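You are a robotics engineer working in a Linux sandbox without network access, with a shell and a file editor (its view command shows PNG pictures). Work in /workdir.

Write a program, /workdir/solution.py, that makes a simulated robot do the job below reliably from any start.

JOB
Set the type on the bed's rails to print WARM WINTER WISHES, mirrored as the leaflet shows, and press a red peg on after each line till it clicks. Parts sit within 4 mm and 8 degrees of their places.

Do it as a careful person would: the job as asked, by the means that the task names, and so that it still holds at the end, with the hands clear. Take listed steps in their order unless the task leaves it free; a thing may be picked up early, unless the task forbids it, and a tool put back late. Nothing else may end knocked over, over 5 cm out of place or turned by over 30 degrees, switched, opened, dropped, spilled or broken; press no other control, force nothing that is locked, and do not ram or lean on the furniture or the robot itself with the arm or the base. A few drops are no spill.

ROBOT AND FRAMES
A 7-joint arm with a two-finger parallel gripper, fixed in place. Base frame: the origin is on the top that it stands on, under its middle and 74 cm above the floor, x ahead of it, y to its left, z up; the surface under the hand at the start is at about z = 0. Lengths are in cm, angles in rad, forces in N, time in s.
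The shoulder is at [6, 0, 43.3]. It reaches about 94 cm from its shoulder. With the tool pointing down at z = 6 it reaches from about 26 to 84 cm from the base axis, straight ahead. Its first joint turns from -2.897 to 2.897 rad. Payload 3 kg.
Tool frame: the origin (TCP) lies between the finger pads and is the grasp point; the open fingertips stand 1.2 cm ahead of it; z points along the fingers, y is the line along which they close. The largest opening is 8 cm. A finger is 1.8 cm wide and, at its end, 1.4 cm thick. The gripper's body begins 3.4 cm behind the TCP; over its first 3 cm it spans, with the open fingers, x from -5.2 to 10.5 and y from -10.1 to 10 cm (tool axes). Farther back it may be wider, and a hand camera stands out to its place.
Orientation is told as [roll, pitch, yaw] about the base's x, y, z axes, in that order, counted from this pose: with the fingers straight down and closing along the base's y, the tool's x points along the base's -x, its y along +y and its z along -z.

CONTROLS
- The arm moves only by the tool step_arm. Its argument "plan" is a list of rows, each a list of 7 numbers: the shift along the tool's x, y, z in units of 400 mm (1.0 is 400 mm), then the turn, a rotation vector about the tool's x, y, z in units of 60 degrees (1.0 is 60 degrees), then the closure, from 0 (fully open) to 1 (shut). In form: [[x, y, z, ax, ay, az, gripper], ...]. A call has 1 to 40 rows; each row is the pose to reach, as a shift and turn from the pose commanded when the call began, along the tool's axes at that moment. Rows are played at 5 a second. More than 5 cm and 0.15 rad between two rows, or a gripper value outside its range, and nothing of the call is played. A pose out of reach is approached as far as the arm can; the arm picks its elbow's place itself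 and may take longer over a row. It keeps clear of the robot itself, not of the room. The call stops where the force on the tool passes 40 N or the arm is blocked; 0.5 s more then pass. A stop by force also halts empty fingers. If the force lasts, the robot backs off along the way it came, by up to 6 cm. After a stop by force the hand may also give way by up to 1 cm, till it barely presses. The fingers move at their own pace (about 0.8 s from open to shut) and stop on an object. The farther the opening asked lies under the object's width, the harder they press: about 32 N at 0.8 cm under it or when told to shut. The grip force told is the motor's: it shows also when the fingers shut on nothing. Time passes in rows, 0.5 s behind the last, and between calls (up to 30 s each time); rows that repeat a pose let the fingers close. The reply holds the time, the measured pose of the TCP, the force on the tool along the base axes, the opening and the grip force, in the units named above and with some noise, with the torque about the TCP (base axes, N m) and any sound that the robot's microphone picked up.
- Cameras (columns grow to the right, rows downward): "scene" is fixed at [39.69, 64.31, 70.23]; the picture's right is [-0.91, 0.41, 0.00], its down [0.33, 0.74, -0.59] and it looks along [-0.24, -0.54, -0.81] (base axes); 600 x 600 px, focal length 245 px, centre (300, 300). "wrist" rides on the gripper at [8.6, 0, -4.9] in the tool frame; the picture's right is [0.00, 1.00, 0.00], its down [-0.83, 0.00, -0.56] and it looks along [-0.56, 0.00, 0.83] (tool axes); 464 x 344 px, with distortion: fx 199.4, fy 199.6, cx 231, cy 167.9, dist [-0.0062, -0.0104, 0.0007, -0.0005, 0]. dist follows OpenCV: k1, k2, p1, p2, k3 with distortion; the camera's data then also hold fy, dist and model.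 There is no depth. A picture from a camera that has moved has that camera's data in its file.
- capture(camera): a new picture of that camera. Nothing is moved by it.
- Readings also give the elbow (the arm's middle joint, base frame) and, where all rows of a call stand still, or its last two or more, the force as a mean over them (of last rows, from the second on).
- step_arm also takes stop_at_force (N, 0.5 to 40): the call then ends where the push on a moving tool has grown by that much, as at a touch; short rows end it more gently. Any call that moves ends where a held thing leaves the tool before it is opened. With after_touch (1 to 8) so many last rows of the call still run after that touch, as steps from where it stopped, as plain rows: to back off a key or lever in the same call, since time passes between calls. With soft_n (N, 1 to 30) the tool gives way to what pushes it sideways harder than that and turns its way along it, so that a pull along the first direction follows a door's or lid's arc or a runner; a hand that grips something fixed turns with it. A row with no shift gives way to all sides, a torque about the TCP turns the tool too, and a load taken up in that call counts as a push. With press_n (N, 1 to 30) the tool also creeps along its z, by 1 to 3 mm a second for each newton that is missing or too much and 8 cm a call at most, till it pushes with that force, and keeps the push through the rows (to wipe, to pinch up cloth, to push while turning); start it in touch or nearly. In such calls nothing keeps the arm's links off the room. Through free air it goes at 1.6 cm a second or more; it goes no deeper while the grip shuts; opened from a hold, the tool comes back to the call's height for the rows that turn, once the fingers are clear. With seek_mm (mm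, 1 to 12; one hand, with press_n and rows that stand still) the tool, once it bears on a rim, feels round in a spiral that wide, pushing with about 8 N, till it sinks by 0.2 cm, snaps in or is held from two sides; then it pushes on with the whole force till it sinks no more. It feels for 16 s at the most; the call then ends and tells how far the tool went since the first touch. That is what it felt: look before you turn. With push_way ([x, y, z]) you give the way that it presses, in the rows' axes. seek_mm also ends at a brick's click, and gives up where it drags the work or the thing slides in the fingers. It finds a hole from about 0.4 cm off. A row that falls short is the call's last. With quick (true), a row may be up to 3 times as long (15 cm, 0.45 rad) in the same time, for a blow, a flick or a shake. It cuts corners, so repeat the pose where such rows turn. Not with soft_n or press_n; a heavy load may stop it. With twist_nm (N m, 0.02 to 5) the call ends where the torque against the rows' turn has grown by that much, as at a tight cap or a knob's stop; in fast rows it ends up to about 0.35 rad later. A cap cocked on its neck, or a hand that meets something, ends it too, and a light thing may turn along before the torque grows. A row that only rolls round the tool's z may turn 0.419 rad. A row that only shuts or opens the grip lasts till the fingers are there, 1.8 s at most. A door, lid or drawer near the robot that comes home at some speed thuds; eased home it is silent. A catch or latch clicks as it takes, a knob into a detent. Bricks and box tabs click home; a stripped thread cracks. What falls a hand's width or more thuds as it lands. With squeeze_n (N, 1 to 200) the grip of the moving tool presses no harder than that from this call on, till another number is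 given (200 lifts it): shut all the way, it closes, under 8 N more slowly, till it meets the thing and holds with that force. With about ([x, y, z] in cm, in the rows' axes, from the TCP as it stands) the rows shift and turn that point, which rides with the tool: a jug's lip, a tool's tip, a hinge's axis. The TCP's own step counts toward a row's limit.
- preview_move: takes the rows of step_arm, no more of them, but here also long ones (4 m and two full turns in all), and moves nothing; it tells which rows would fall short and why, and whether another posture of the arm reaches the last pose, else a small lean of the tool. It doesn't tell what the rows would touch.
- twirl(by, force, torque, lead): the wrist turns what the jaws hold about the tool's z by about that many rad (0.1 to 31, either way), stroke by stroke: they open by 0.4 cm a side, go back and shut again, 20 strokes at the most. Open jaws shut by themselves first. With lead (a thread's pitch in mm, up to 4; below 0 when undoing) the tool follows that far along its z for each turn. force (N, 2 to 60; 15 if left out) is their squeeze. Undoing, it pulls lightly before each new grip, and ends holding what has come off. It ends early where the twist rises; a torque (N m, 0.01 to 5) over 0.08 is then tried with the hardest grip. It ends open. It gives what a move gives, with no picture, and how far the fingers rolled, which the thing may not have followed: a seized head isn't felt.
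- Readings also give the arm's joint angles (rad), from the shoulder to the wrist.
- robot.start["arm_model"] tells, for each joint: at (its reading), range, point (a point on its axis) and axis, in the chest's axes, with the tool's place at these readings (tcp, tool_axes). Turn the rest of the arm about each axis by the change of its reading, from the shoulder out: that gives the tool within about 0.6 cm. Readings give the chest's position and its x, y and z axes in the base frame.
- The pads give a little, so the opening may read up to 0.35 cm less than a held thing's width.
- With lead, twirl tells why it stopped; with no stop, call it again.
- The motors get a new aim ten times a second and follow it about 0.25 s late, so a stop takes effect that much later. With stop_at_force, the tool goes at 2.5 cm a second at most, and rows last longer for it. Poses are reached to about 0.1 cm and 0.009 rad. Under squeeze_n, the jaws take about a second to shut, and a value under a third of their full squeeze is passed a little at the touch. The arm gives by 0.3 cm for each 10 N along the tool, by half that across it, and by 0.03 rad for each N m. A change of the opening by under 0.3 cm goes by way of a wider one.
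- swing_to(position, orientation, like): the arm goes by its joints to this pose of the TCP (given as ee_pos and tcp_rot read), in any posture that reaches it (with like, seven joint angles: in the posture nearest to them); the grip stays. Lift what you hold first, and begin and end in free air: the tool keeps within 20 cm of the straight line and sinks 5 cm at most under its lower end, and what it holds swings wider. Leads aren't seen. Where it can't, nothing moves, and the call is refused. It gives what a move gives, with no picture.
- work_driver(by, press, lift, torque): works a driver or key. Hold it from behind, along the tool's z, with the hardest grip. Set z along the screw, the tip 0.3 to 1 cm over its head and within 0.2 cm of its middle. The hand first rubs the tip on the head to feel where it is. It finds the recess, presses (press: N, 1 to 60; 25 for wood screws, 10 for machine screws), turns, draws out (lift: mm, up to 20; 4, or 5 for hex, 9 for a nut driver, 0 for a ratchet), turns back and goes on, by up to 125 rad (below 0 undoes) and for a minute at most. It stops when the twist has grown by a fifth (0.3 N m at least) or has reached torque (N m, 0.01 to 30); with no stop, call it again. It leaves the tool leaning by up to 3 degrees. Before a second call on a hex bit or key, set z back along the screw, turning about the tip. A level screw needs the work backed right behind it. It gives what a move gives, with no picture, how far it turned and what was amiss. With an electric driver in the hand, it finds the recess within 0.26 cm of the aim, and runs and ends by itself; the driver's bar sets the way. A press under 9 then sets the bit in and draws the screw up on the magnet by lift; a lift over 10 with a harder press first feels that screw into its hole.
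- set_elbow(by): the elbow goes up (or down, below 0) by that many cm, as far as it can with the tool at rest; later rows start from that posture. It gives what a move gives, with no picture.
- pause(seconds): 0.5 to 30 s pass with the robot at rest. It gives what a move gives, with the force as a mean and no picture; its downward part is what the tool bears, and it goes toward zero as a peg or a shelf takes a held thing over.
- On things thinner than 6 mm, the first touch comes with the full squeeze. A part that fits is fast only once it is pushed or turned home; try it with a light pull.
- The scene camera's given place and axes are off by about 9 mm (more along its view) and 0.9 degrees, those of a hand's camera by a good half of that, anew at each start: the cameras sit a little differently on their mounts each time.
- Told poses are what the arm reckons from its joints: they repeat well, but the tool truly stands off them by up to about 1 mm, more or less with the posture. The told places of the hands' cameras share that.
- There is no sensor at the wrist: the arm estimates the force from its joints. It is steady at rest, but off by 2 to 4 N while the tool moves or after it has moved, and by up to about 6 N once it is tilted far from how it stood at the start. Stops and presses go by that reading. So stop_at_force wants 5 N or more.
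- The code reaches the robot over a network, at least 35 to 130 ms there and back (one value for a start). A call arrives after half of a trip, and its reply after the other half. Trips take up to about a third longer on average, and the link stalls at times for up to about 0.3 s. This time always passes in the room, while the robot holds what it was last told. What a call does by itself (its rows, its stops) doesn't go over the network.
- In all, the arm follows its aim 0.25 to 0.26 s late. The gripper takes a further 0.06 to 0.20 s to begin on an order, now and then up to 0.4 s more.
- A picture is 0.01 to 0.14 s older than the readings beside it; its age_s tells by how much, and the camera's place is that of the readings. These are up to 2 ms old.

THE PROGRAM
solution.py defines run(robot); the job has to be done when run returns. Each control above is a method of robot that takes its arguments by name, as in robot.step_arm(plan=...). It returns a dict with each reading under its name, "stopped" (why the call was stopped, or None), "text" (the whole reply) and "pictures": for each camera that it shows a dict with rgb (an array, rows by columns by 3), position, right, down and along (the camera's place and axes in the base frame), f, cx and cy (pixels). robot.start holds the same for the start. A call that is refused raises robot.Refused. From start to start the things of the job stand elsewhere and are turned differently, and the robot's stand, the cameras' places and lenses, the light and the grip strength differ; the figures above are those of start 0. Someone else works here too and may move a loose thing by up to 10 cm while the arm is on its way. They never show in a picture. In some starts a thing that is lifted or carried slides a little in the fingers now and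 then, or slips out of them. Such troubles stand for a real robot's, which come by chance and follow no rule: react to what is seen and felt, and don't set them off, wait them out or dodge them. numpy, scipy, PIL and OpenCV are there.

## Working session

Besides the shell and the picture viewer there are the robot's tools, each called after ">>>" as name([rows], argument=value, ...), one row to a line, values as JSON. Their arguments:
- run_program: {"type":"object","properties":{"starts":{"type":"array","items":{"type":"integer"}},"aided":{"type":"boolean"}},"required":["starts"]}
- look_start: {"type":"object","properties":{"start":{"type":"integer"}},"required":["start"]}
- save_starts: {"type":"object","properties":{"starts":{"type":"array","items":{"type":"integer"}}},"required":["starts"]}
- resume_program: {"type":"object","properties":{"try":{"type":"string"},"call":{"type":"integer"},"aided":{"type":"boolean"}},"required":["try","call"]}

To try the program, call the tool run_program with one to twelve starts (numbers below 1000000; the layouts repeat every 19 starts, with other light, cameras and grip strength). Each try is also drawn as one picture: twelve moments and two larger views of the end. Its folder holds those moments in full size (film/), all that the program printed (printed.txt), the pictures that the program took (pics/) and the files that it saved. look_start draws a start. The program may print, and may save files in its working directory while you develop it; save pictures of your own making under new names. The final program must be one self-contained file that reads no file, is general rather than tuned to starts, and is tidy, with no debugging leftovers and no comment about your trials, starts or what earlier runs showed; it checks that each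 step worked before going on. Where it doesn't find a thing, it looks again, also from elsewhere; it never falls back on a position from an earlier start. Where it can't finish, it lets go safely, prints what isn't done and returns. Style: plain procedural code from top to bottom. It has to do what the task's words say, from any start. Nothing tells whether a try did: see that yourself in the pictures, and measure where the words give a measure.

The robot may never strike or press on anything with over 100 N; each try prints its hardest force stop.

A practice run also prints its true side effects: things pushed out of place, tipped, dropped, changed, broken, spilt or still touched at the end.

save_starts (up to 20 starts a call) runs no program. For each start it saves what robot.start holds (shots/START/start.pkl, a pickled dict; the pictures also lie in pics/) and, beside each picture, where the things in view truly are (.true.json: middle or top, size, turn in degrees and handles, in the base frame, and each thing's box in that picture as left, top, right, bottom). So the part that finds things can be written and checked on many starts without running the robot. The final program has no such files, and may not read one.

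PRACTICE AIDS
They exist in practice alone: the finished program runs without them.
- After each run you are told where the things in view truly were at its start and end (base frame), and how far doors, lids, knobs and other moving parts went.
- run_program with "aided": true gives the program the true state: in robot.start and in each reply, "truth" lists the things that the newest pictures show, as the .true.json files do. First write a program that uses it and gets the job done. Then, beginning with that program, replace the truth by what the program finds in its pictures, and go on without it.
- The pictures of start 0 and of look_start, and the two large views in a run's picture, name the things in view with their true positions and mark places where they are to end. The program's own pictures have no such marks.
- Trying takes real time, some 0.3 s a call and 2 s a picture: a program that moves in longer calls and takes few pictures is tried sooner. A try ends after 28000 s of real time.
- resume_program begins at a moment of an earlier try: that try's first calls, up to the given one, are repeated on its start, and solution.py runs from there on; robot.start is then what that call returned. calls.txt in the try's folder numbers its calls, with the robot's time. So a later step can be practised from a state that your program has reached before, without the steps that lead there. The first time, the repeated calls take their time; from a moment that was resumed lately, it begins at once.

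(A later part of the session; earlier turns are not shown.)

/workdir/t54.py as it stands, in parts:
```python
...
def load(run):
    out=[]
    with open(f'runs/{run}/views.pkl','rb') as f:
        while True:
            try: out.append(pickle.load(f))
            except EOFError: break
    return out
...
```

>>> run_program(starts=[703,704,705,706,707,708,709,710,711,712])

```text
start 703: the program ran to its end; ended at 669 s after 470 calls; force stops 0; side effects: none; picture: runs/034_start703/film.png
truly, at the start (base frame, cm): letter w block middle [27.9, 19.4, 1.2], turned 91.0 degrees; letter a block middle [45.3, 23.6, 2.1], turned -155.0 degrees; letter r block middle [25.5, 6.6, 1.2], turned -127.0 degrees; letter m block middle [22.1, 12.6, 1.2], turned -116.0 degrees; snowflake block middle [33.4, -19.4, 2.1], turned 42.0 degrees; letter w block middle [31.0, -6.8, 2.1], turned 68.0 degrees; letter i block middle [30.9, -13.9, 2.1], turned 22.0 degrees; letter n block middle [61.0, 12.2, 2.1], turned 34.0 degrees; letter t block middle [61.4, 39.2, 1.2], turned 49.0 degrees; letter e block middle [19.9, -29.9, 1.2], turned -165.0 degrees; letter r block middle [43.4, 38.8, 1.2], turned 121.0 degrees; letter w block middle [26.1, -9.8, 2.1], turned 140.0 degrees; letter i block middle [45.4, 32.8, 1.2], turned 75.0 degrees; letter s block middle [11.8, -19.0, 1.2], turned 81.0 degrees; letter h block middle [51.9, 0.6, 2.1], turned 3.0 degrees; letter e block middle [58.4, 1.1, 2.1], turned -164.0 degrees
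truly, at the end (base frame, cm): letter w block middle [40.6, -0.9, 3.2], turned -135.0 degrees; letter a block middle [42.5, 1.0, 3.2], turned -135.0 degrees; letter r block middle [44.4, 9.7, 3.2], turned -135.0 degrees; letter m block middle [45.6, 4.1, 3.2], turned -135.0 degrees; snowflake block middle [47.4, 5.9, 3.2], turned -135.0 degrees; letter w block middle [37.1, 2.4, 3.2], turned -135.0 degrees; letter i block middle [35.3, 7.4, 3.2], turned 45.0 degrees; letter n block middle [39.8, 5.1, 3.2], turned 45.0 degrees; letter t block middle [41.4, 6.7, 3.2], turned -135.0 degrees; letter e block middle [42.9, 8.2, 3.2], turned -135.0 degrees; letter r block middle [44.0, 2.5, 3.2], turned -135.0 degrees; letter w block middle [33.8, 5.9, 3.2], turned -135.0 degrees; letter i block middle [38.7, 3.9, 3.2], turned 45.0 degrees; letter s block middle [40.9, 13.0, 3.2], turned -135.0 degrees; letter h block middle [38.0, 10.2, 3.2], turned -135.0 degrees; letter e block middle [39.3, 11.5, 3.2], turned -135.0 degrees

start 704: the program ran to its end; ended at 748 s after 492 calls; force stops 1, the hardest at 46 N; side effects: bench succulent was pushed out of place; picture: runs/034_start704/film.png
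truly, at the start (base frame, cm): letter w block middle [70.0, -31.9, 1.5], turned 14.0 degrees; letter a block middle [67.2, -39.4, 2.1], turned -64.0 degrees; letter r block middle [37.1, -6.6, 1.2], turned 68.0 degrees; letter m block middle [12.1, -41.7, 2.1], turned -61.0 degrees; snowflake block middle [44.2, -35.6, 2.1], turned 176.0 degrees; letter w block middle [-2.4, -30.8, 1.6], turned 105.0 degrees; letter n block middle [64.8, -13.7, 1.2], turned 94.0 degrees; letter t block middle [44.8, -3.0, 1.2], turned -30.0 degrees; letter e block middle [6.2, -37.9, 2.1], turned -137.0 degrees; letter r block middle [68.2, -17.9, 1.8], turned 114.0 degrees; letter w block middle [-3.6, -36.9, 1.2], turned 161.0 degrees; letter i block middle [32.4, -35.8, 2.1], turned -178.0 degrees; letter s block middle [19.4, -22.3, 2.1], turned -13.0 degrees; letter h block middle [6.2, -23.9, 2.1], turned -155.0 degrees; letter e block middle [60.8, -43.4, 1.8], turned 4.0 degrees; letter s block middle [28.4, -6.1, 1.2], turned 160.0 degrees
truly, at the end (base frame, cm): letter w block middle [28.0, -19.7, 3.2], turned -180.0 degrees; letter a block middle [30.7, -29.3, 3.2], turned -180.0 degrees; letter r block middle [32.9, -29.3, 3.2], turned 180.0 degrees; letter m block middle [35.1, -29.3, 3.2], turned -180.0 degrees; snowflake block middle [37.7, -29.3, 3.2], turned 0.0 degrees; letter w block middle [27.9, -24.5, 3.2], turned -180.0 degrees; letter i block middle [30.2, -19.7, 3.2], turned -180.0 degrees; letter n block middle [31.8, -24.5, 3.2], turned -180.0 degrees; letter t block middle [34.0, -24.5, 3.2], turned -180.0 degrees; letter e block middle [36.1, -24.5, 3.2], turned -180.0 degrees; letter r block middle [38.2, -24.5, 3.2], turned -180.0 degrees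; letter w block middle [28.1, -29.3, 3.2], turned -180.0 degrees; letter i block middle [30.1, -24.5, 3.2], turned 0.0 degrees; letter s block middle [31.9, -19.7, 3.2], turned -180.0 degrees; letter h block middle [34.0, -19.6, 3.2], turned -180.0 degrees; letter e block middle [35.9, -19.7, 3.2], turned -180.0 degrees
The arm's way is blocked; going back.

start 705: the program ran to its end; ended at 750 s after 503 calls; force stops 0; side effects: none; picture: runs/034_start705/film.png
truly, at the start (base frame, cm): letter w block middle [76.0, -18.7, 1.2], turned 88.0 degrees; letter a block middle [58.6, -29.2, 2.1], turned 115.0 degrees; letter r block middle [54.3, -4.8, 1.2], turned -48.0 degrees; letter m block middle [0.6, -21.4, 1.2], turned -159.0 degrees; snowflake block middle [10.3, -23.5, 2.1], turned 83.0 degrees; letter w block middle [33.0, -36.2, 2.1], turned -59.0 degrees; letter i block middle [4.9, -34.0, 2.1], turned 152.0 degrees; letter n block middle [67.6, -44.6, 1.6], turned 4.0 degrees; letter t block middle [50.8, -37.1, 2.1], turned 80.0 degrees; letter e block middle [26.8, -40.4, 2.1], turned 73.0 degrees; letter r block middle [58.2, -17.6, 2.1], turned -83.0 degrees; letter w block middle [29.9, -13.0, 1.2], turned -162.0 degrees; letter i block middle [59.5, -37.4, 2.1], turned 143.0 degrees; letter s block middle [38.9, -45.7, 1.1], turned -73.0 degrees; letter h block middle [19.6, -33.8, 2.1], turned -25.0 degrees; letter e block middle [72.2, -40.8, 2.1], turned -106.0 degrees
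truly, at the end (base frame, cm): letter w block middle [32.9, -24.5, 3.2], turned -180.0 degrees; letter a block middle [35.7, -29.3, 3.2], turned 180.0 degrees; letter r block middle [43.2, -24.5, 3.2], turned -180.0 degrees; letter m block middle [40.1, -29.3, 3.2], turned 180.0 degrees; snowflake block middle [42.7, -29.3, 3.2], turned 0.0 degrees; letter w block middle [33.1, -29.3, 3.2], turned 180.0 degrees; letter i block middle [35.2, -19.7, 3.2], turned 180.0 degrees; letter n block middle [36.7, -24.5, 3.2], turned 180.0 degrees; letter t block middle [39.0, -24.5, 3.2], turned -180.0 degrees; letter e block middle [40.9, -19.7, 3.2], turned -179.0 degrees; letter r block middle [37.9, -29.3, 3.2], turned 180.0 degrees; letter w block middle [33.0, -19.7, 3.2], turned 180.0 degrees; letter i block middle [35.1, -24.5, 3.2], turned -180.0 degrees; letter s block middle [43.0, -19.7, 3.2], turned 180.0 degrees; letter h block middle [39.0, -19.7, 3.2], turned -180.0 degrees; letter e block middle [41.1, -24.5, 3.2], turned -180.0 degrees

start 706: the program ran to its end; ended at 876 s after 564 calls; force stops 0; side effects: none; picture: runs/034_start706/film.png
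truly, at the start (base frame, cm): letter w block middle [13.0, 57.3, 1.2], turned 180.0 degrees; letter a block middle [10.5, 50.1, 1.2], turned 84.0 degrees; letter r block middle [40.1, 65.1, 2.1], turned -162.0 degrees; letter m block middle [23.3, 13.0, 2.1], turned -115.0 degrees; snowflake block middle [45.1, 15.4, 1.4], turned -158.0 degrees; letter w block middle [40.3, 39.2, 2.1], turned 94.0 degrees; letter i block middle [44.2, 9.3, 1.7], turned 72.0 degrees; letter n block middle [36.1, 44.4, 2.1], turned 11.0 degrees; letter t block middle [24.8, 74.0, 1.6], turned 179.0 degrees; letter e block middle [33.3, 5.0, 2.1], turned 106.0 degrees; letter r block middle [18.9, 61.1, 2.1], turned -77.0 degrees; letter w block middle [41.6, 21.3, 2.1], turned 144.0 degrees; letter i block middle [38.1, 75.6, 1.2], turned -99.0 degrees; letter s block middle [9.4, 28.3, 1.2], turned 85.0 degrees; letter h block middle [26.4, -0.1, 1.2], turned -39.0 degrees; letter e block middle [29.3, 75.6, 1.2], turned 177.0 degrees
truly, at the end (base frame, cm): letter w block middle [29.3, 33.1, 3.2], turned -90.0 degrees; letter a block middle [29.3, 35.7, 3.2], turned -90.0 degrees; letter r block middle [24.4, 43.1, 3.2], turned -89.0 degrees; letter m block middle [29.3, 40.2, 3.2], turned -90.0 degrees; snowflake block middle [29.3, 42.8, 3.2], turned -90.0 degrees; letter w block middle [19.7, 33.0, 3.2], turned -90.0 degrees; letter i block middle [24.5, 35.1, 3.2], turned -90.0 degrees; letter n block middle [24.5, 36.8, 3.2], turned 90.0 degrees; letter t block middle [24.5, 38.9, 3.2], turned -90.0 degrees; letter e block middle [24.5, 41.1, 3.2], turned -89.0 degrees; letter r block middle [29.2, 37.9, 3.2], turned -90.0 degrees; letter w block middle [24.5, 32.9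, 3.2], turned -90.0 degrees; letter i block middle [19.6, 35.2, 3.2], turned 90.0 degrees; letter s block middle [19.6, 43.1, 3.2], turned -90.0 degrees; letter h block middle [19.7, 39.0, 3.2], turned -90.0 degrees; letter e block middle [19.6, 40.9, 3.2], turned -90.0 degrees

start 707: the program ran to its end; ended at 930 s after 619 calls; force stops 0; side effects: none; picture: runs/034_start707/film.png
truly, at the start (base frame, cm): letter w block middle [47.6, 34.3, 1.2], turned -179.0 degrees; letter a block middle [63.0, 27.9, 2.1], turned -25.0 degrees; letter r block middle [68.2, 45.0, 1.2], turned -145.0 degrees; letter m block middle [26.2, -22.2, 1.6], turned 129.0 degrees; snowflake block middle [36.3, -17.7, 2.1], turned 161.0 degrees; letter w block middle [27.8, 20.1, 1.2], turned -157.0 degrees; letter i block middle [26.2, -11.5, 2.1], turned 108.0 degrees; letter n block middle [63.4, 14.6, 2.1], turned 134.0 degrees; letter t block middle [71.7, 22.6, 2.1], turned -19.0 degrees; letter e block middle [47.3, -8.6, 2.1], turned 63.0 degrees; letter r block middle [40.7, 27.7, 1.2], turned 59.0 degrees; letter w block middle [44.0, -16.4, 2.1], turned 98.0 degrees; letter i block middle [25.3, 10.4, 1.2], turned 141.0 degrees; letter s block middle [33.9, 15.2, 1.2], turned -58.0 degrees; letter h block middle [27.7, -5.4, 2.1], turned -7.0 degrees; letter e block middle [75.8, 13.5, 1.7], turned -115.0 degrees
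truly, at the end (base frame, cm): letter w block middle [44.2, 2.7, 3.2], turned -135.0 degrees; letter a block middle [46.0, 4.5, 3.2], turned -135.0 degrees; letter r block middle [47.9, 13.2, 3.2], turned -135.0 degrees; letter m block middle [49.2, 7.7, 3.2], turned -135.0 degrees; snowflake block middle [51.1, 9.6, 3.2], turned -135.0 degrees; letter w block middle [40.7, 5.9, 3.2], turned -135.0 degrees; letter i block middle [38.8, 11.0, 3.2], turned -135.0 degrees; letter n block middle [43.4, 8.7, 3.2], turned -135.0 degrees; letter t block middle [44.9, 10.2, 3.2], turned -135.0 degrees; letter e block middle [46.5, 11.8, 3.2], turned -135.0 degrees; letter r block middle [47.6, 6.1, 3.2], turned -135.0 degrees; letter w block middle [37.3, 9.5, 3.2], turned -135.0 degrees; letter i block middle [42.2, 7.5, 3.2], turned -135.0 degrees; letter s block middle [40.0, 12.2, 3.2], turned -135.0 degrees; letter h block middle [41.5, 13.7, 3.2], turned -135.0 degrees; letter e block middle [43.0, 15.2, 3.2], turned -135.0 degrees
A part slipped out of the fingers; looking for it.
A part slipped out of the fingers; looking for it.
A part slipped out of the fingers; looking for it.

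start 708: the program ran to its end; ended at 899 s after 555 calls; force stops 0; side effects: none; picture: runs/034_start708/film.png
truly, at the start (base frame, cm): letter w block middle [66.5, 14.8, 2.1], turned 130.0 degrees; letter a block middle [45.2, 28.7, 1.1], turned 130.0 degrees; letter r block middle [35.1, 19.7, 1.2], turned -39.0 degrees; letter m block middle [32.0, -12.4, 2.1], turned 161.0 degrees; snowflake block middle [29.9, -36.3, 1.2], turned -38.0 degrees; letter w block middle [15.6, -18.1, 1.7], turned 120.0 degrees; letter i block middle [17.9, -22.5, 0.7], turned 35.0 degrees; letter n block middle [62.2, 23.3, 2.1], turned 26.0 degrees; letter t block middle [28.6, 23.4, 1.2], turned -80.0 degrees; letter e block middle [29.9, -17.6, 2.1], turned -29.0 degrees; letter r block middle [63.1, 7.0, 2.1], turned 4.0 degrees; letter w block middle [28.6, -26.0, 2.1], turned -83.0 degrees; letter i block middle [59.9, 40.4, 1.2], turned -112.0 degrees; letter s block middle [21.1, -15.7, 2.1], turned -26.0 degrees; letter h block middle [45.1, -3.8, 2.1], turned -56.0 degrees; letter e block middle [54.9, -5.2, 2.1], turned -79.0 degrees
truly, at the end (base frame, cm): letter w block middle [37.1, 2.4, 3.2], turned -135.0 degrees; letter a block middle [42.5, 1.0, 3.2], turned -135.0 degrees; letter r block middle [44.0, 2.5, 3.2], turned -135.0 degrees; letter m block middle [45.6, 4.1, 3.2], turned -135.0 degrees; snowflake block middle [47.4, 6.0, 3.2], turned -135.0 degrees; letter w block middle [33.7, 5.9, 3.2], turned -135.0 degrees; letter i block middle [35.3, 7.4, 3.2], turned -135.0 degrees; letter n block middle [39.8, 5.1, 3.2], turned 45.0 degrees; letter t block middle [41.4, 6.7, 3.2], turned -135.0 degrees; letter e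 block middle [43.0, 8.3, 3.2], turned -135.0 degrees; letter r block middle [44.4, 9.7, 3.2], turned -135.0 degrees; letter w block middle [40.6, -0.9, 3.2], turned -135.0 degrees; letter i block middle [38.6, 3.9, 3.2], turned -135.0 degrees; letter s block middle [36.5, 8.6, 3.2], turned -135.0 degrees; letter h block middle [38.0, 10.1, 3.2], turned -135.0 degrees; letter e block middle [39.4, 11.5, 3.2], turned -135.0 degrees

start 709: the program ran to its end; ended at 853 s after 557 calls; force stops 0; side effects: none; picture: runs/034_start709/film.png
truly, at the start (base frame, cm): letter w block middle [21.8, 72.1, 1.2], turned -43.0 degrees; letter a block middle [45.8, 49.0, 1.1], turned -125.0 degrees; letter r block middle [24.1, 60.4, 2.1], turned -44.0 degrees; letter m block middle [39.4, -6.4, 1.8], turned 30.0 degrees; snowflake block middle [25.8, 12.0, 2.1], turned -85.0 degrees; letter w block middle [35.1, 41.0, 2.1], turned -178.0 degrees; letter i block middle [34.0, -5.3, 2.1], turned 85.0 degrees; letter n block middle [34.7, 58.8, 2.1], turned -37.0 degrees; letter t block middle [35.7, 35.5, 2.1], turned 39.0 degrees; letter e block middle [40.1, 16.7, 2.1], turned 63.0 degrees; letter r block middle [11.0, 39.1, 1.2], turned -138.0 degrees; letter w block middle [42.0, 10.8, 2.1], turned -51.0 degrees; letter i block middle [25.4, 65.9, 1.2], turned 95.0 degrees; letter s block middle [40.0, 2.3, 2.1], turned 104.0 degrees; letter h block middle [21.3, 7.1, 2.1], turned 79.0 degrees; letter e block middle [39.1, 22.8, 2.1], turned -178.0 degrees
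truly, at the end (base frame, cm): letter w block middle [29.3, 23.1, 3.2], turned -90.0 degrees; letter a block middle [29.3, 25.7, 3.2], turned -90.0 degrees; letter r block middle [24.6, 33.2, 3.2], turned -90.0 degrees; letter m block middle [29.3, 30.1, 3.2], turned -90.0 degrees; snowflake block middle [29.4, 32.7, 3.2], turned 90.0 degrees; letter w block middle [24.5, 22.9, 3.2], turned -90.0 degrees; letter i block middle [19.7, 25.2, 3.2], turned -90.0 degrees; letter n block middle [24.5, 26.8, 3.2], turned 90.0 degrees; letter t block middle [24.5, 29.0, 3.2], turned -90.0 degrees; letter e block middle [24.6, 31.2, 3.2], turned -90.0 degrees; letter r block middle [29.3, 27.9, 3.2], turned -90.0 degrees; letter w block middle [19.7, 23.0, 3.2], turned -90.0 degrees; letter i block middle [24.5, 25.1, 3.2], turned 90.0 degrees; letter s block middle [19.7, 26.9, 3.2], turned -90.0 degrees; letter h block middle [19.7, 29.0, 3.2], turned -90.0 degrees; letter e block middle [19.7, 31.0, 3.2], turned -90.0 degrees

start 710: the program ran to its end; ended at 719 s after 490 calls; force stops 0; side effects: none; picture: runs/034_start710/film.png
truly, at the start (base frame, cm): letter w block middle [1.6, 58.3, 1.2], turned 158.0 degrees; letter a block middle [42.2, 57.7, 2.1], turned -179.0 degrees; letter r block middle [16.1, 57.0, 2.1], turned 101.0 degrees; letter m block middle [43.7, 27.8, 1.8], turned 38.0 degrees; snowflake block middle [27.1, 3.1, 1.7], turned 162.0 degrees; letter w block middle [43.9, 35.8, 1.8], turned 14.0 degrees; letter i block middle [32.3, 23.8, 2.1], turned 92.0 degrees; letter n block middle [27.6, 68.5, 2.1], turned 148.0 degrees; letter t block middle [33.2, 58.9, 2.1], turned 0.0 degrees; letter e block middle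 [40.8, 7.5, 2.1], turned 106.0 degrees; letter r block middle [39.3, 76.5, 1.2], turned -82.0 degrees; letter w block middle [37.7, 16.5, 2.1], turned -25.0 degrees; letter i block middle [24.8, 52.8, 2.1], turned 112.0 degrees; letter s block middle [44.2, 13.8, 1.7], turned -132.0 degrees; letter h block middle [7.6, 34.6, 1.2], turned -24.0 degrees; letter e block middle [38.2, 47.9, 2.1], turned -10.0 degrees
truly, at the end (base frame, cm): letter w block middle [29.3, 33.1, 3.2], turned -90.0 degrees; letter a block middle [29.3, 35.7, 3.2], turned -90.0 degrees; letter r block middle [29.3, 37.9, 3.2], turned -90.0 degrees; letter m block middle [29.3, 40.1, 3.2], turned -90.0 degrees; snowflake block middle [29.3, 42.8, 3.2], turned -90.0 degrees; letter w block middle [19.7, 33.0, 3.2], turned -90.0 degrees; letter i block middle [24.5, 35.0, 3.2], turned 90.0 degrees; letter n block middle [24.5, 36.7, 3.2], turned 90.0 degrees; letter t block middle [24.5, 39.0, 3.2], turned -90.0 degrees; letter e block middle [24.5, 41.1, 3.2], turned -90.0 degrees; letter r block middle [24.4, 43.2, 3.2], turned -90.0 degrees; letter w block middle [24.5, 32.9, 3.2], turned -90.0 degrees; letter i block middle [19.6, 35.1, 3.2], turned 90.0 degrees; letter s block middle [19.6, 43.1, 3.2], turned -90.0 degrees; letter h block middle [19.6, 39.1, 3.2], turned -90.0 degrees; letter e block middle [19.6, 41.0, 3.2], turned -90.0 degrees

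start 711: the program ran to its end; ended at 1026 s after 663 calls; force stops 0; side effects: none; picture: runs/034_start711/film.png
truly, at the start (base frame, cm): letter w block middle [28.2, 71.5, 2.1], turned 151.0 degrees; letter a block middle [24.7, 65.4, 2.1], turned -11.0 degrees; letter r block middle [39.5, 76.0, 2.1], turned -54.0 degrees; letter m block middle [43.5, 21.6, 1.8], turned 81.0 degrees; snowflake block middle [36.9, 7.6, 1.6], turned 24.0 degrees; letter w block middle [41.7, 12.1, 2.1], turned 171.0 degrees; letter i block middle [27.6, 23.5, 2.1], turned 124.0 degrees; letter n block middle [17.2, 81.1, 1.2], turned -177.0 degrees; letter t block middle [13.0, 73.1, 1.2], turned 52.0 degrees; letter e block middle [37.6, 18.1, 2.1], turned 62.0 degrees; letter r block middle [45.6, 57.6, 1.1], turned -4.0 degrees; letter w block middle [41.5, 44.7, 2.1], turned -6.0 degrees; letter i block middle [42.6, 66.6, 2.1], turned -66.0 degrees; letter s block middle [27.5, 14.2, 2.1], turned -107.0 degrees; letter h block middle [18.9, 58.6, 2.1], turned -88.0 degrees; letter e block middle [1.6, 47.3, 1.2], turned -13.0 degrees
truly, at the end (base frame, cm): letter w block middle [19.7, 38.0, 3.2], turned -90.0 degrees; letter a block middle [29.3, 40.8, 3.2], turned -90.0 degrees; letter r block middle [29.3, 42.9, 3.2], turned -90.0 degrees; letter m block middle [29.3, 45.2, 3.2], turned -90.0 degrees; snowflake block middle [29.3, 47.7, 3.2], turned 90.0 degrees; letter w block middle [29.3, 38.1, 3.2], turned -90.0 degrees; letter i block middle [24.5, 40.1, 3.2], turned 90.0 degrees; letter n block middle [24.5, 41.8, 3.2], turned -90.0 degrees; letter t block middle [24.4, 44.0, 3.2], turned -90.0 degrees; letter e block middle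 [24.5, 46.3, 3.2], turned -90.0 degrees; letter r block middle [24.5, 48.4, 3.2], turned -90.0 degrees; letter w block middle [24.5, 37.9, 3.2], turned -90.0 degrees; letter i block middle [19.7, 40.2, 3.2], turned 90.0 degrees; letter s block middle [19.7, 48.1, 3.2], turned -90.0 degrees; letter h block middle [19.7, 44.0, 3.2], turned -90.0 degrees; letter e block middle [19.6, 46.1, 3.2], turned -90.0 degrees
A part slipped out of the fingers; looking for it.

start 712: the program ran to its end; ended at 754 s after 510 calls; force stops 0; side effects: none; picture: runs/034_start712/film.png
truly, at the start (base frame, cm): letter w block middle [50.2, 44.8, 1.2], turned 15.0 degrees; letter a block middle [70.5, 15.8, 2.1], turned -61.0 degrees; letter r block middle [66.9, 26.6, 2.1], turned -15.0 degrees; letter m block middle [21.5, -13.9, 2.1], turned 40.0 degrees; snowflake block middle [63.9, 8.3, 2.1], turned -139.0 degrees; letter w block middle [39.8, -19.5, 2.1], turned -84.0 degrees; letter i block middle [31.2, -8.7, 2.1], turned 154.0 degrees; letter n block middle [64.7, 43.5, 1.2], turned -96.0 degrees; letter t block middle [61.5, 39.2, 2.1], turned -135.0 degrees; letter e block middle [24.3, -18.8, 1.8], turned 114.0 degrees; letter r block middle [74.3, 22.8, 2.1], turned 34.0 degrees; letter w block middle [47.4, -10.2, 2.1], turned 4.0 degrees; letter i block middle [71.6, 27.5, 2.1], turned 39.0 degrees; letter s block middle [49.0, -2.9, 2.1], turned 157.0 degrees; letter h block middle [39.5, -10.8, 2.1], turned 105.0 degrees; letter e block middle [65.3, 32.8, 2.1], turned -93.0 degrees
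truly, at the end (base frame, cm): letter w block middle [37.3, 9.4, 3.2], turned -135.0 degrees; letter a block middle [46.0, 4.5, 3.2], turned -135.0 degrees; letter r block middle [47.6, 6.0, 3.2], turned -135.0 degrees; letter m block middle [49.1, 7.6, 3.2], turned -135.0 degrees; snowflake block middle [51.0, 9.5, 3.2], turned 45.0 degrees; letter w block middle [40.6, 5.9, 3.2], turned -135.0 degrees; letter i block middle [38.8, 10.9, 3.2], turned -135.0 degrees; letter n block middle [43.4, 8.6, 3.2], turned -135.0 degrees; letter t block middle [44.9, 10.2, 3.2], turned -135.0 degrees; letter e block middle [42.9, 15.1, 3.2], turned -135.0 degrees; letter r block middle [47.9, 13.1, 3.2], turned -135.0 degrees; letter w block middle [44.2, 2.7, 3.2], turned -135.0 degrees; letter i block middle [42.2, 7.4, 3.2], turned 45.0 degrees; letter s block middle [40.0, 12.2, 3.2], turned -135.0 degrees; letter h block middle [41.5, 13.7, 3.2], turned -135.0 degrees; letter e block middle [46.4, 11.7, 3.2], turned -135.0 degrees
A part slipped out of the fingers; looking for it.
A part slipped out of the fingers; looking for it.
A part slipped out of the fingers; looking for it.
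A part slipped out of the fingers; looking for it.
```

View /workdir/runs/034_start704/film.png

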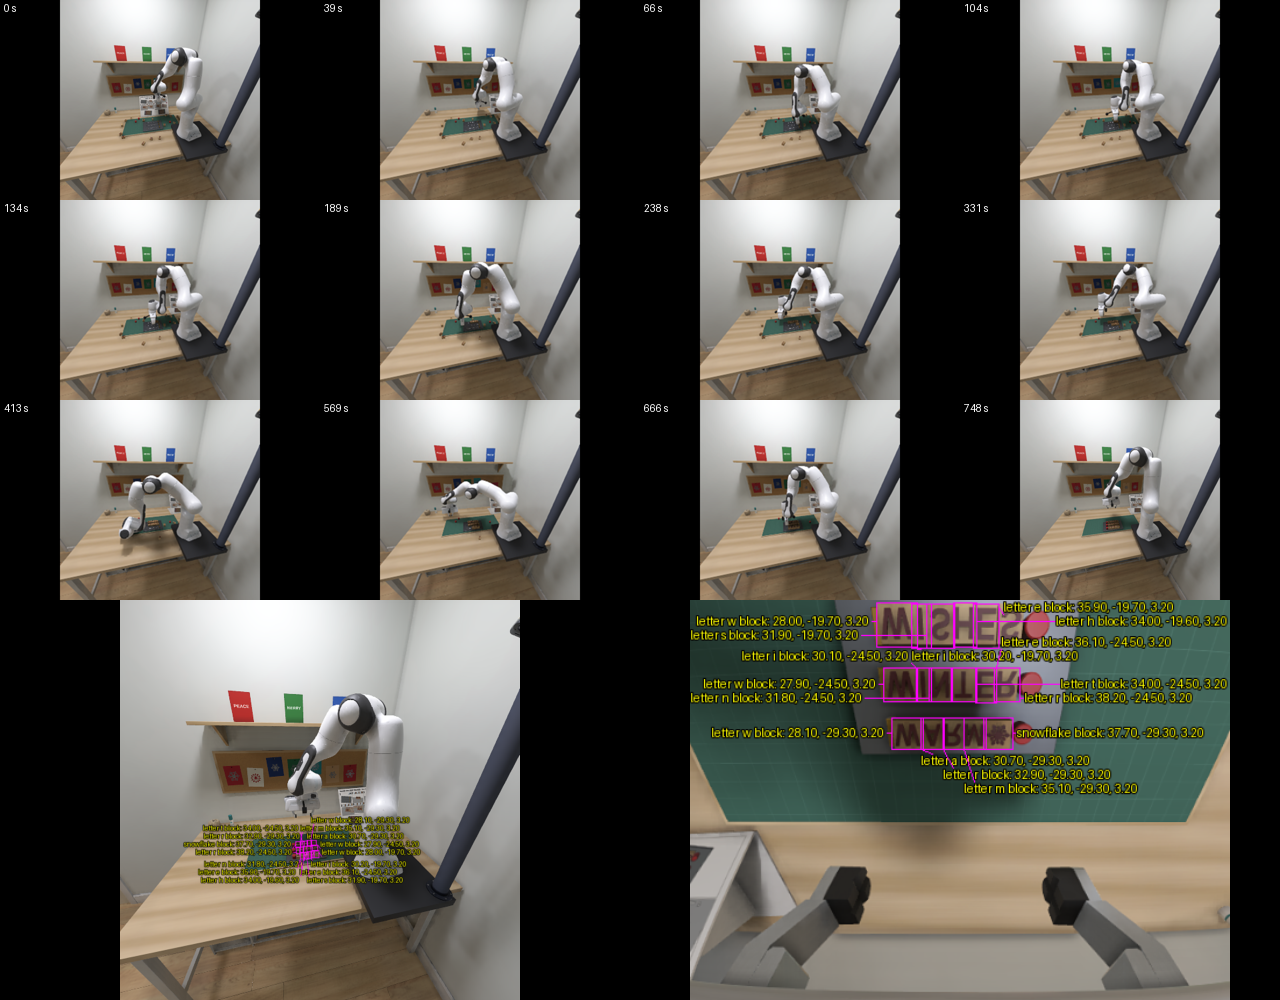

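```bash
cd /workdir && ls runs/034_start704 runs/034_start704/film; ls runs/034_start704/pics | wc -l; ls runs/034_start704/pics | head -8; cat runs/034_start704/printed.txt; grep -v "capture\|step_arm$" runs/034_start704/calls.txt | head -20; head -50 runs/034_start704/calls.txt | tr '\n' ';'; ls runs | grep -E "start(1|20|39|58|77|96|115|210|229)$"
```

```text
runs/034_start704:
calls.txt
film
film.png
pics
printed.txt
solution.py

runs/034_start704/film:
00_0s.png
01_39s.png
02_66s.png
03_104s.png
04_134s.png
05_189s.png
06_238s.png
07_331s.png
08_413s.png
09_569s.png
10_666s.png
11_748s.png
200
000_scene.json
000_scene.png
000_wrist.json
000_wrist.png
002_wrist.json
002_wrist.png
005_wrist.json
005_wrist.png
The arm's way is blocked; going back.
1 3.4 s step_arm;2 3.4 s capture;3 6.4 s step_arm;4 6.4 s capture;5 9.4 s step_arm;6 9.5 s capture;7 12.4 s step_arm;8 12.4 s capture;9 14.3 s step_arm;10 14.4 s capture;11 17.2 s step_arm;12 17.3 s capture;13 19.1 s step_arm;14 19.2 s capture;15 20.8 s step_arm;16 20.9 s capture;17 22.1 s step_arm;18 22.2 s capture;19 24.1 s step_arm;20 24.1 s capture;21 26.0 s step_arm;22 26.0 s capture;23 28.4 s step_arm;24 29.8 s step_arm;25 31.2 s step_arm;26 31.2 s capture;27 32.8 s step_arm;28 32.9 s capture;29 34.1 s step_arm;30 34.2 s capture;31 36.0 s step_arm;32 36.1 s capture;33 38.8 s step_arm;34 38.9 s capture;35 50.3 s step_arm;36 50.4 s capture;37 51.3 s step_arm;38 53.2 s step_arm;39 54.0 s step_arm;40 55.8 s step_arm;41 58.4 s step_arm;42 59.2 s step_arm;43 59.2 s capture;44 60.3 s step_arm;45 61.1 s step_arm;46 62.6 s step_arm;47 63.4 s step_arm;48 66.2 s step_arm;49 67.2 s step_arm;50 68.2 s step_arm;005_start1
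014_start1
031_start96
```

```bash
cd /workdir && python3 - <<'EOF'
import cv2,glob,numpy as np
fs=sorted(glob.glob('runs/034_start704/film/*.png'))
ims=[cv2.imread(f) for f in fs]; print(ims[0].shape)
t=[]
for f,im in zip(fs,ims):
    h,w=im.shape[:2]
    c=cv2.resize(im[int(h*.38):int(h*.78),int(w*.15):int(w*.75)],(480,320),interpolation=cv2.INTER_CUBIC)
    cv2.putText(c,f.split('/')[-1],(5,15),0,0.5,(0,0,255),1); t.append(c)
cv2.imwrite('a.png',np.vstack([np.hstack(t[k:k+3]) for k in range(0,12,3)]))
EOF
```

```text
(400, 640, 3)
```

View /workdir/a.png

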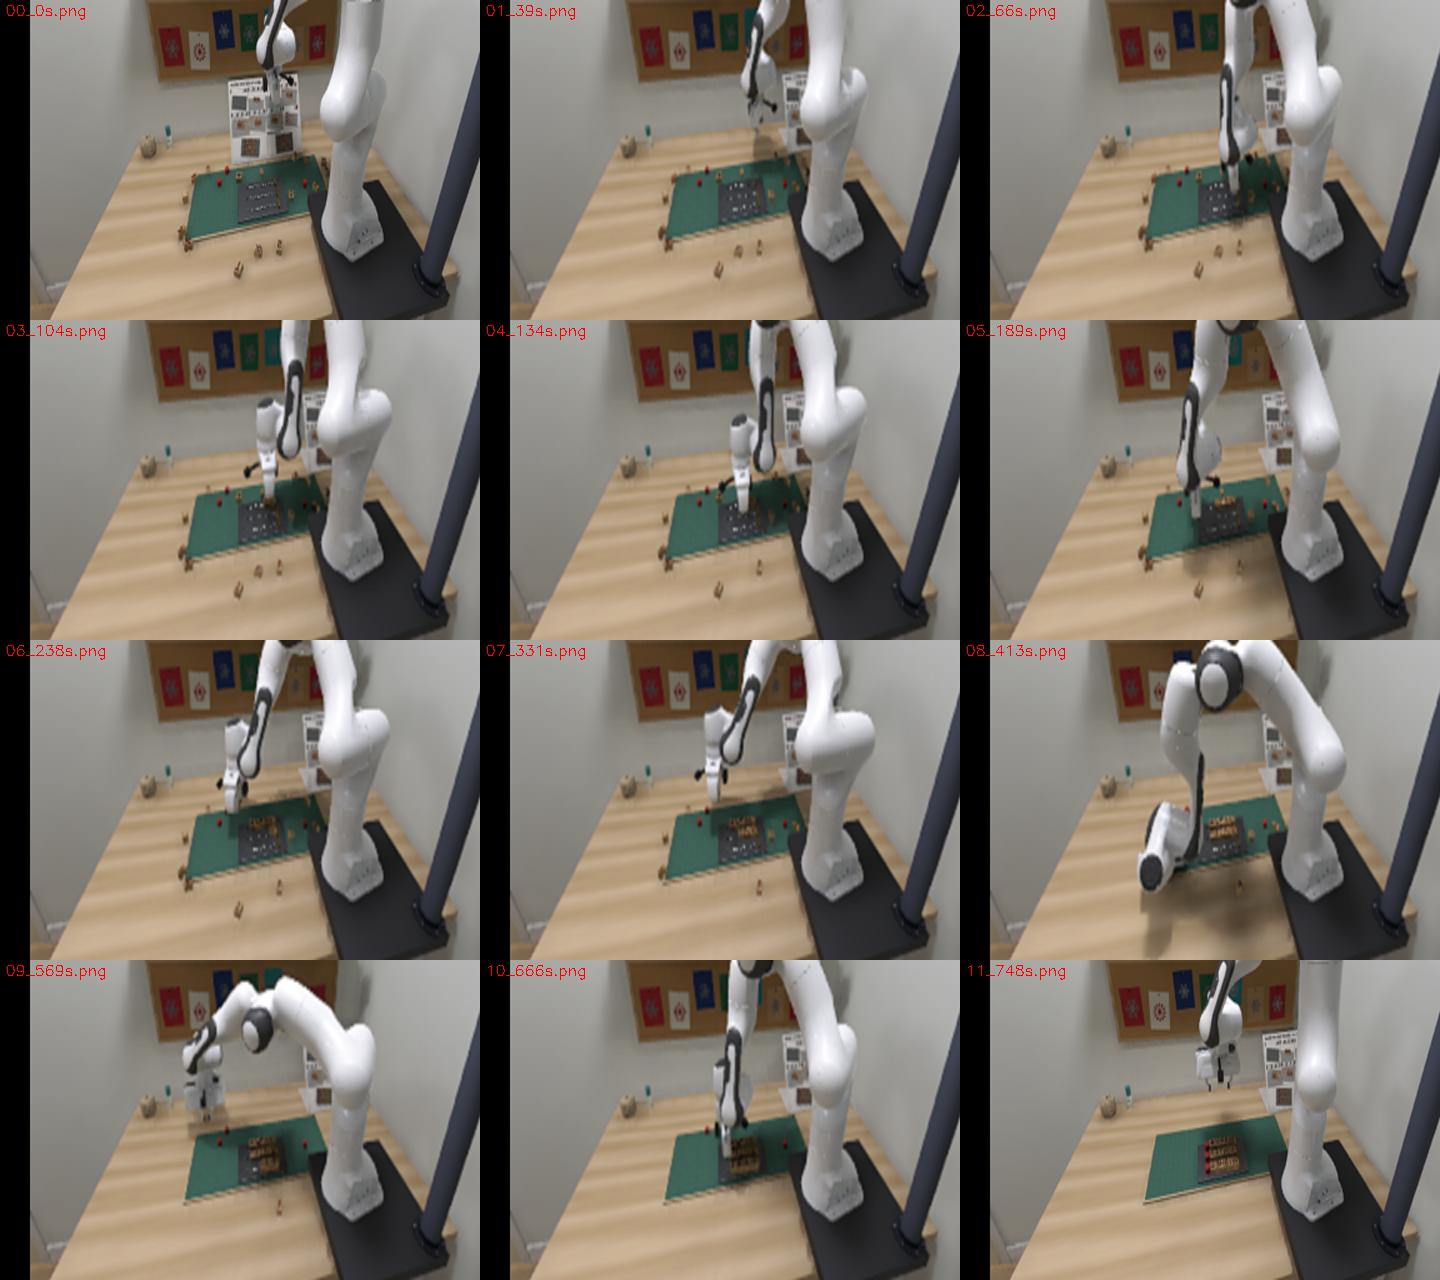

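```bash
cd /workdir && python3 - <<'EOF'
import cv2,glob,numpy as np,json
fs=sorted(glob.glob('runs/034_start704/pics/*_wrist.png'))[:18]
t=[]
for f in fs:
    im=cv2.resize(cv2.imread(f),(300,222)); j=json.load(open(f[:-3]+'json'))
    print(f.split('/')[-1],np.round(j['position'],1),np.round(j['along'],2))
    cv2.putText(im,f.split('/')[-1],(5,15),0,0.5,(0,0,255),1); t.append(im)
cv2.imwrite('a.png',np.vstack([np.hstack(t[k:k+6]) for k in range(0,18,6)]))
EOF
cat src/40_cam.py src/55_bed.py
```

```text
000_wrist.png [ 16.4 -42.1  30. ] [ 0.56  0.   -0.83]
002_wrist.png [ 34.  -28.7  28.3] [-0.   -0.46 -0.89]
005_wrist.png [ 26.8 -27.3  18. ] [ 0.55 -0.13 -0.83]
007_wrist.png [ 33.9 -28.9  18.5] [-0.   -0.18 -0.98]
010_wrist.png [ 41.1 -27.5  17.9] [-0.55 -0.12 -0.83]
012_wrist.png [ 52.9 -41.2  20.6] [-0.43 -0.18 -0.89]
014_wrist.png [45.3 -6.  22.8] [ 0.   -0.37 -0.93]
017_wrist.png [66.4 -9.  23.2] [ 0.   -0.37 -0.93]
019_wrist.png [ 70.4 -25.   23.1] [-0.   -0.37 -0.93]
021_wrist.png [ 66.4 -35.3  21.2] [ 0.01 -0.5  -0.87]
023_wrist.png [ 44.4 -43.3  22.6] [-0.   -0.19 -0.98]
026_wrist.png [ 22.4 -43.5  22.5] [-0.   -0.17 -0.99]
031_wrist.png [  0.6 -40.4  22.4] [ 0.1  -0.26 -0.96]
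033_wrist.png [ -0.5 -24.1  23.1] [-0.   -0.37 -0.93]
035_wrist.png [  4.4 -17.6  23.6] [-0.   -0.12 -0.99]
037_wrist.png [ 24.2 -11.6  23.5] [-0.   -0.13 -0.99]
040_wrist.png [ 14.  -41.   20.6] [ 0.42 -0.19 -0.89]
043_wrist.png [-11.9 -34.   11.9] [ 0.53 -0.19 -0.83]


# ---------------------------------------------------------------- pictures

def make_view(picture, on_hand):
    axes = Rotation.from_matrix(np.array([picture["right"], picture["down"], picture["along"]], float).T)
    rgb = np.asarray(picture["rgb"])
    return SimpleNamespace(
        told=pose(picture["position"], axes.as_matrix()), on_hand=on_hand, tool=now.tool,
        opening=now.reply["gripper_width"], rgb=rgb, maps={},
        focal=np.array([picture["f"], picture.get("fy", picture["f"])], float),
        centre=np.array([picture["cx"], picture["cy"]], float) - 0.5,
        dist=np.array(picture.get("dist", np.zeros(5)), float))


def snap(camera="wrist"):
    return SAVED(make_view(now.robot.capture(camera=camera)["pictures"][camera], camera == "wrist"))


def camera_of(view):
    return view.told @ now.mount if view.on_hand else view.told


def project(view, points, camera=None):
    seen = local(camera_of(view) if camera is None else camera, points)
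    depth = np.maximum(seen[..., 2], 0.01)
    x, y = seen[..., 0] / depth, seen[..., 1] / depth
    square = np.minimum(x * x + y * y, 3.0)
    k1, k2, p1, p2 = view.dist[:4]
    scale = 1 + square * (k1 + square * k2)
    return np.stack([x * scale + 2 * p1 * x * y + p2 * (square + 2 * x * x),
                     y * scale + 2 * p2 * x * y + p1 * (square + 2 * y * y)], -1) * view.focal + view.centre


def sample(image, pixels):
    """The image's values at an array of pixel places; zero outside of it."""
    flat = pixels.reshape(-1, 2).astype(np.float32)
    padded = np.resize(flat, (len(flat) // 1024 + 1, 1024, 2))
    values = cv2.remap(image, padded, None, cv2.INTER_LINEAR)
    return values.reshape(-1, *image.shape[2:])[:len(flat)].reshape(pixels.shape[:-1] + image.shape[2:])


def greenness(view):
    red, green, blue = cv2.split(cv2.GaussianBlur(view.rgb.astype(np.float32), (0, 0), 1.0) + 6)
    return np.clip(np.minimum(np.log(green / red) / 0.25, np.log(green / blue) / 0.1 + 1), 0, 1)


def find_mat(views):
    """The bed's rough pose, from the mat's green shape as the views show it from above, or None."""
    xs, ys = np.arange(-40.0, 120.0), np.arange(-80.0, 110.0)
    spots = grid(xs, ys, [MAT_TOP])
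    green = np.max([sample(greenness(view), project(view, spots)) for view in views], 0)
    green = green.reshape(len(xs), len(ys)).astype(np.float32)
    patch = grid(np.arange(-42.0, 43), np.arange(-42.0, 43), [0])
    best, bed = 0, None
    for yaw in np.radians(np.arange(0, 360, 2)):
        at = (patch @ turn(z=yaw))[:, :2]
        on_mat = np.clip((np.array(MAT_SIZE) / 2 - np.abs(at - MAT_MIDDLE)).min(1) + 0.5, 0, 1)
        on_bed = np.clip((np.array(BED_SIZE) / 2 - np.abs(at)).min(1) + 0.5, 0, 1)
        shape = on_mat - on_bed
        match = cv2.matchTemplate(green, (2 * shape - 1).reshape(85, 85).astype(np.float32), cv2.TM_CCORR)
        i, j = np.unravel_index(match.argmax(), match.shape)
        if match[i, j] / shape.sum() > best:
            best, bed = match[i, j] / shape.sum(), flat_pose(xs[i + 42], ys[j + 42], yaw)
    DBG('mat', best)
    return bed


def view_poses(target, distances, headings, slants):
    """Tool poses whose camera sees a point clear of the fingers, and the choices that gave each."""
    choices = grid(distances, headings, slants)
    tools = []
    for distance, heading, slant in choices:
        axes = turn(z=heading) @ turn(y=SIGHT_TILT - slant) @ DOWN
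        sight = axes @ [-np.sin(SIGHT_TILT), 0, np.cos(SIGHT_TILT)]
        tools.append(pose(target - distance * sight - axes @ CAMERA_AT, axes))
    return np.array(tools), choices


def go_to_best(tools, costs, opening=None):
    """Goes to the free pose with the least cost and effort; tells its number, or None."""
    joints, reached = solve_joints(tools)
    costs = costs + shunning(tools) + posture_strain(joints) + 0.3 * np.abs(joints - now.joints).max(1)
    order = [k for k in np.argsort(costs) if reached[k]]
    order = [k for k, room in zip(order, free_room(tools[order], joints[order], 8.0)) if room > 1.0] if order else []
    for k in order[:4]:
        if travel(tools[k], joints[k], opening):
            return k
    return None


def look_at(target, distance, slant, heading=None):
    """A wrist picture of a point, taken as nearly as can be from the distance and the side asked for."""
    headings = (heading or 0.0) + np.radians(np.arange(-180, 180, 20))
    distances, slants = distance + np.array([0, 4, 9, 15]), slant + np.arange(-0.5, 0.6, 0.25)
    tools, choices = view_poses(target, distances, headings, slants)
    costs = 0.12 * (choices[:, 0] - distance) + 1.5 * np.abs(choices[:, 2] - slant)
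    if heading is not None:
        costs += np.abs(choices[:, 1] - heading)
    return [] if go_to_best(tools, costs, 8.0) is None else [snap()]


# ---------------------------------------------------------------- the bed, the leaflet and the camera's mount

def tint(view, mix):
    return tones(view) @ np.float32(mix) / tones(view).mean(2)


def bed_edges(view, bed, reach, with_mat):
    """Points on the edges of the bed, its stops and the mat, and where the view shows them."""
    segments = [outline(MAT_MIDDLE, MAT_SIZE, MAT_TOP), outline((0, 0), BED_SIZE, BED_EDGE)[:, ::-1]]
    segments += [outline((STOP_FACE + STOP_SIZE[0] / 2, rail), STOP_SIZE, STOP_TOP) for rail in RAILS]
    points, directions, numbers = edge_points(np.vstack(segments), 0.7, 0.25)
    spots, directions = carry(bed, points), directions @ bed[:3, :3].T
    camera = camera_of(view)
    eye = camera[:3, 3]
    behind = ((eye - spots) * np.cross(UP, directions)).sum(1)
    usable = (local(camera, spots)[:, 2] > 3) & (np.linalg.norm(spots - eye, axis=1) < 45)
    usable &= ~hidden(eye, spots, [(part.pose, part.size / 2 + 0.3) for part in now.parts])
    green = usable & (((numbers < 4) & with_mat) | ((numbers // 4 == 1) & (behind < 0.5)))
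    brass = usable & (numbers >= 8) & (behind > -0.5) & (reach < 6)
    kept, found = [np.zeros((0, 3))], [(np.zeros((0, 2)), np.zeros((0, 2)), np.zeros(0))]
    for chosen, mix, least in ((green, (-0.75, 1, -0.25), 0.025), (brass, (0.5, 0.5, -1), 0.04)):
        if chosen.any():
            places, normals, strength = seek_edges(view, tint(view, mix), spots[chosen], directions[chosen],
                                                   reach, signed=True, margin=15 if reach > 10 else 5)
            seen = strength > least
            kept.append(points[chosen][seen])
            found.append((places[seen], normals[seen], np.ones(seen.sum())))
    return np.vstack(kept), [np.concatenate(column) for column in zip(*found)]


def calibrate(views):
    """Fits the wrist camera's place on its mount and the bed's pose; tells whether they fit."""
    values = np.r_[np.zeros(6), now.bed[:2, 3], yaw_of(now.bed)]
    spread = np.array([1, 1, 1, 0.02, 0.02, 0.02, 10, 10, 1])
    prior = values.copy()
    for reach in (24, 14, 8, 4, 2, 2):
        seen = [bed_edges(view, now.bed, reach, True) for view in views]

        def misses(values):
            mount, bed = nudge(values[:6]), flat_pose(*values[6:])
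            return np.concatenate([edge_misses(view, carry(bed, points), found, view.told @ mount)
                                   for view, (points, found) in zip(views, seen)] + [(values - prior) / spread])

        fit = least_squares(misses, values, loss="soft_l1", f_scale=max(0.4, reach / 8), x_scale=spread, max_nfev=12)
        values = fit.x
        now.mount, now.bed = nudge(values[:6]), flat_pose(*values[6:])
    DBG('calib', values[:3], np.degrees(values[3:6]), values[6:8], np.degrees(values[8]), len(fit.fun), np.median(np.abs(fit.fun)))
    return len(fit.fun) > 120 * len(views) / 2 and np.median(np.abs(fit.fun)) < 0.75


def find_leaflet(views):
    """Fits the leaflet's pose to its foot and lower sides, where its paper meets the table's wood."""
    half = LEAFLET_SIZE[0] / 2
    corners = np.array([(half, 5, 0), (half, 0, 0), (-half, 0, 0), (-half, 5, 0)])
    points, directions, _ = edge_points(np.stack([corners[:-1], corners[1:]], 1), 0.6, 0.4)

    def leaflet(values):
        return now.bed @ flat_pose(*values) @ pose(axes=turn(x=np.pi / 2 - LEAFLET_LEAN))

    choices = grid(np.arange(-14, 14.1, 1), LEAFLET_FOOT[1] + np.arange(-5, 5.1, 1), (-0.08, -0.04, 0, 0.04, 0.08))
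    beside = points + np.array([1, -1])[:, None, None] * np.cross(UP, directions)
    spots = np.array([carry(leaflet(values), beside) for values in choices])
    contrast = 0
    for view in views:
        pixels = project(view, spots)
        wood, paper = np.moveaxis(sample(tint(view, WARM), pixels), 1, 0)
        usable = (sees(view, spots, 45) & (sample(greenness(view), pixels) < 0.3)).all(1)
        contrast = contrast + (usable * np.clip(wood - paper, -0.1, 0.1)).sum(1)
    prior = values = choices[contrast.argmax()]
    for reach in (12, 6, 3):
        seen = []
        for view in views:
            spots = carry(leaflet(values), points)
            places, normals, strength = seek_edges(view, tint(view, (1, 0, -1)), spots,
                                                   directions @ leaflet(values)[:3, :3].T, reach, signed=True)
            good = (strength > 0.02) & (np.linalg.norm(spots - camera_of(view)[:3, 3], axis=1) < 45)
            paper = sample(greenness(view), places + 3 * normals) < 0.3
            seen.append((view, points[good & paper], (places[good & paper], normals[good & paper], 1.0)))
        values = least_squares(lambda values: np.concatenate(
            [edge_misses(view, carry(leaflet(values), kept), found) for view, kept, found in seen]
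            + [(values - prior) / (3, 3, 0.1)]), values, loss="cauchy", f_scale=reach / 4).x
    DBG('leaflet', values[:2], np.degrees(values[2]), sum(len(s[1]) for s in seen))
    now.leaflet = leaflet(values)
```

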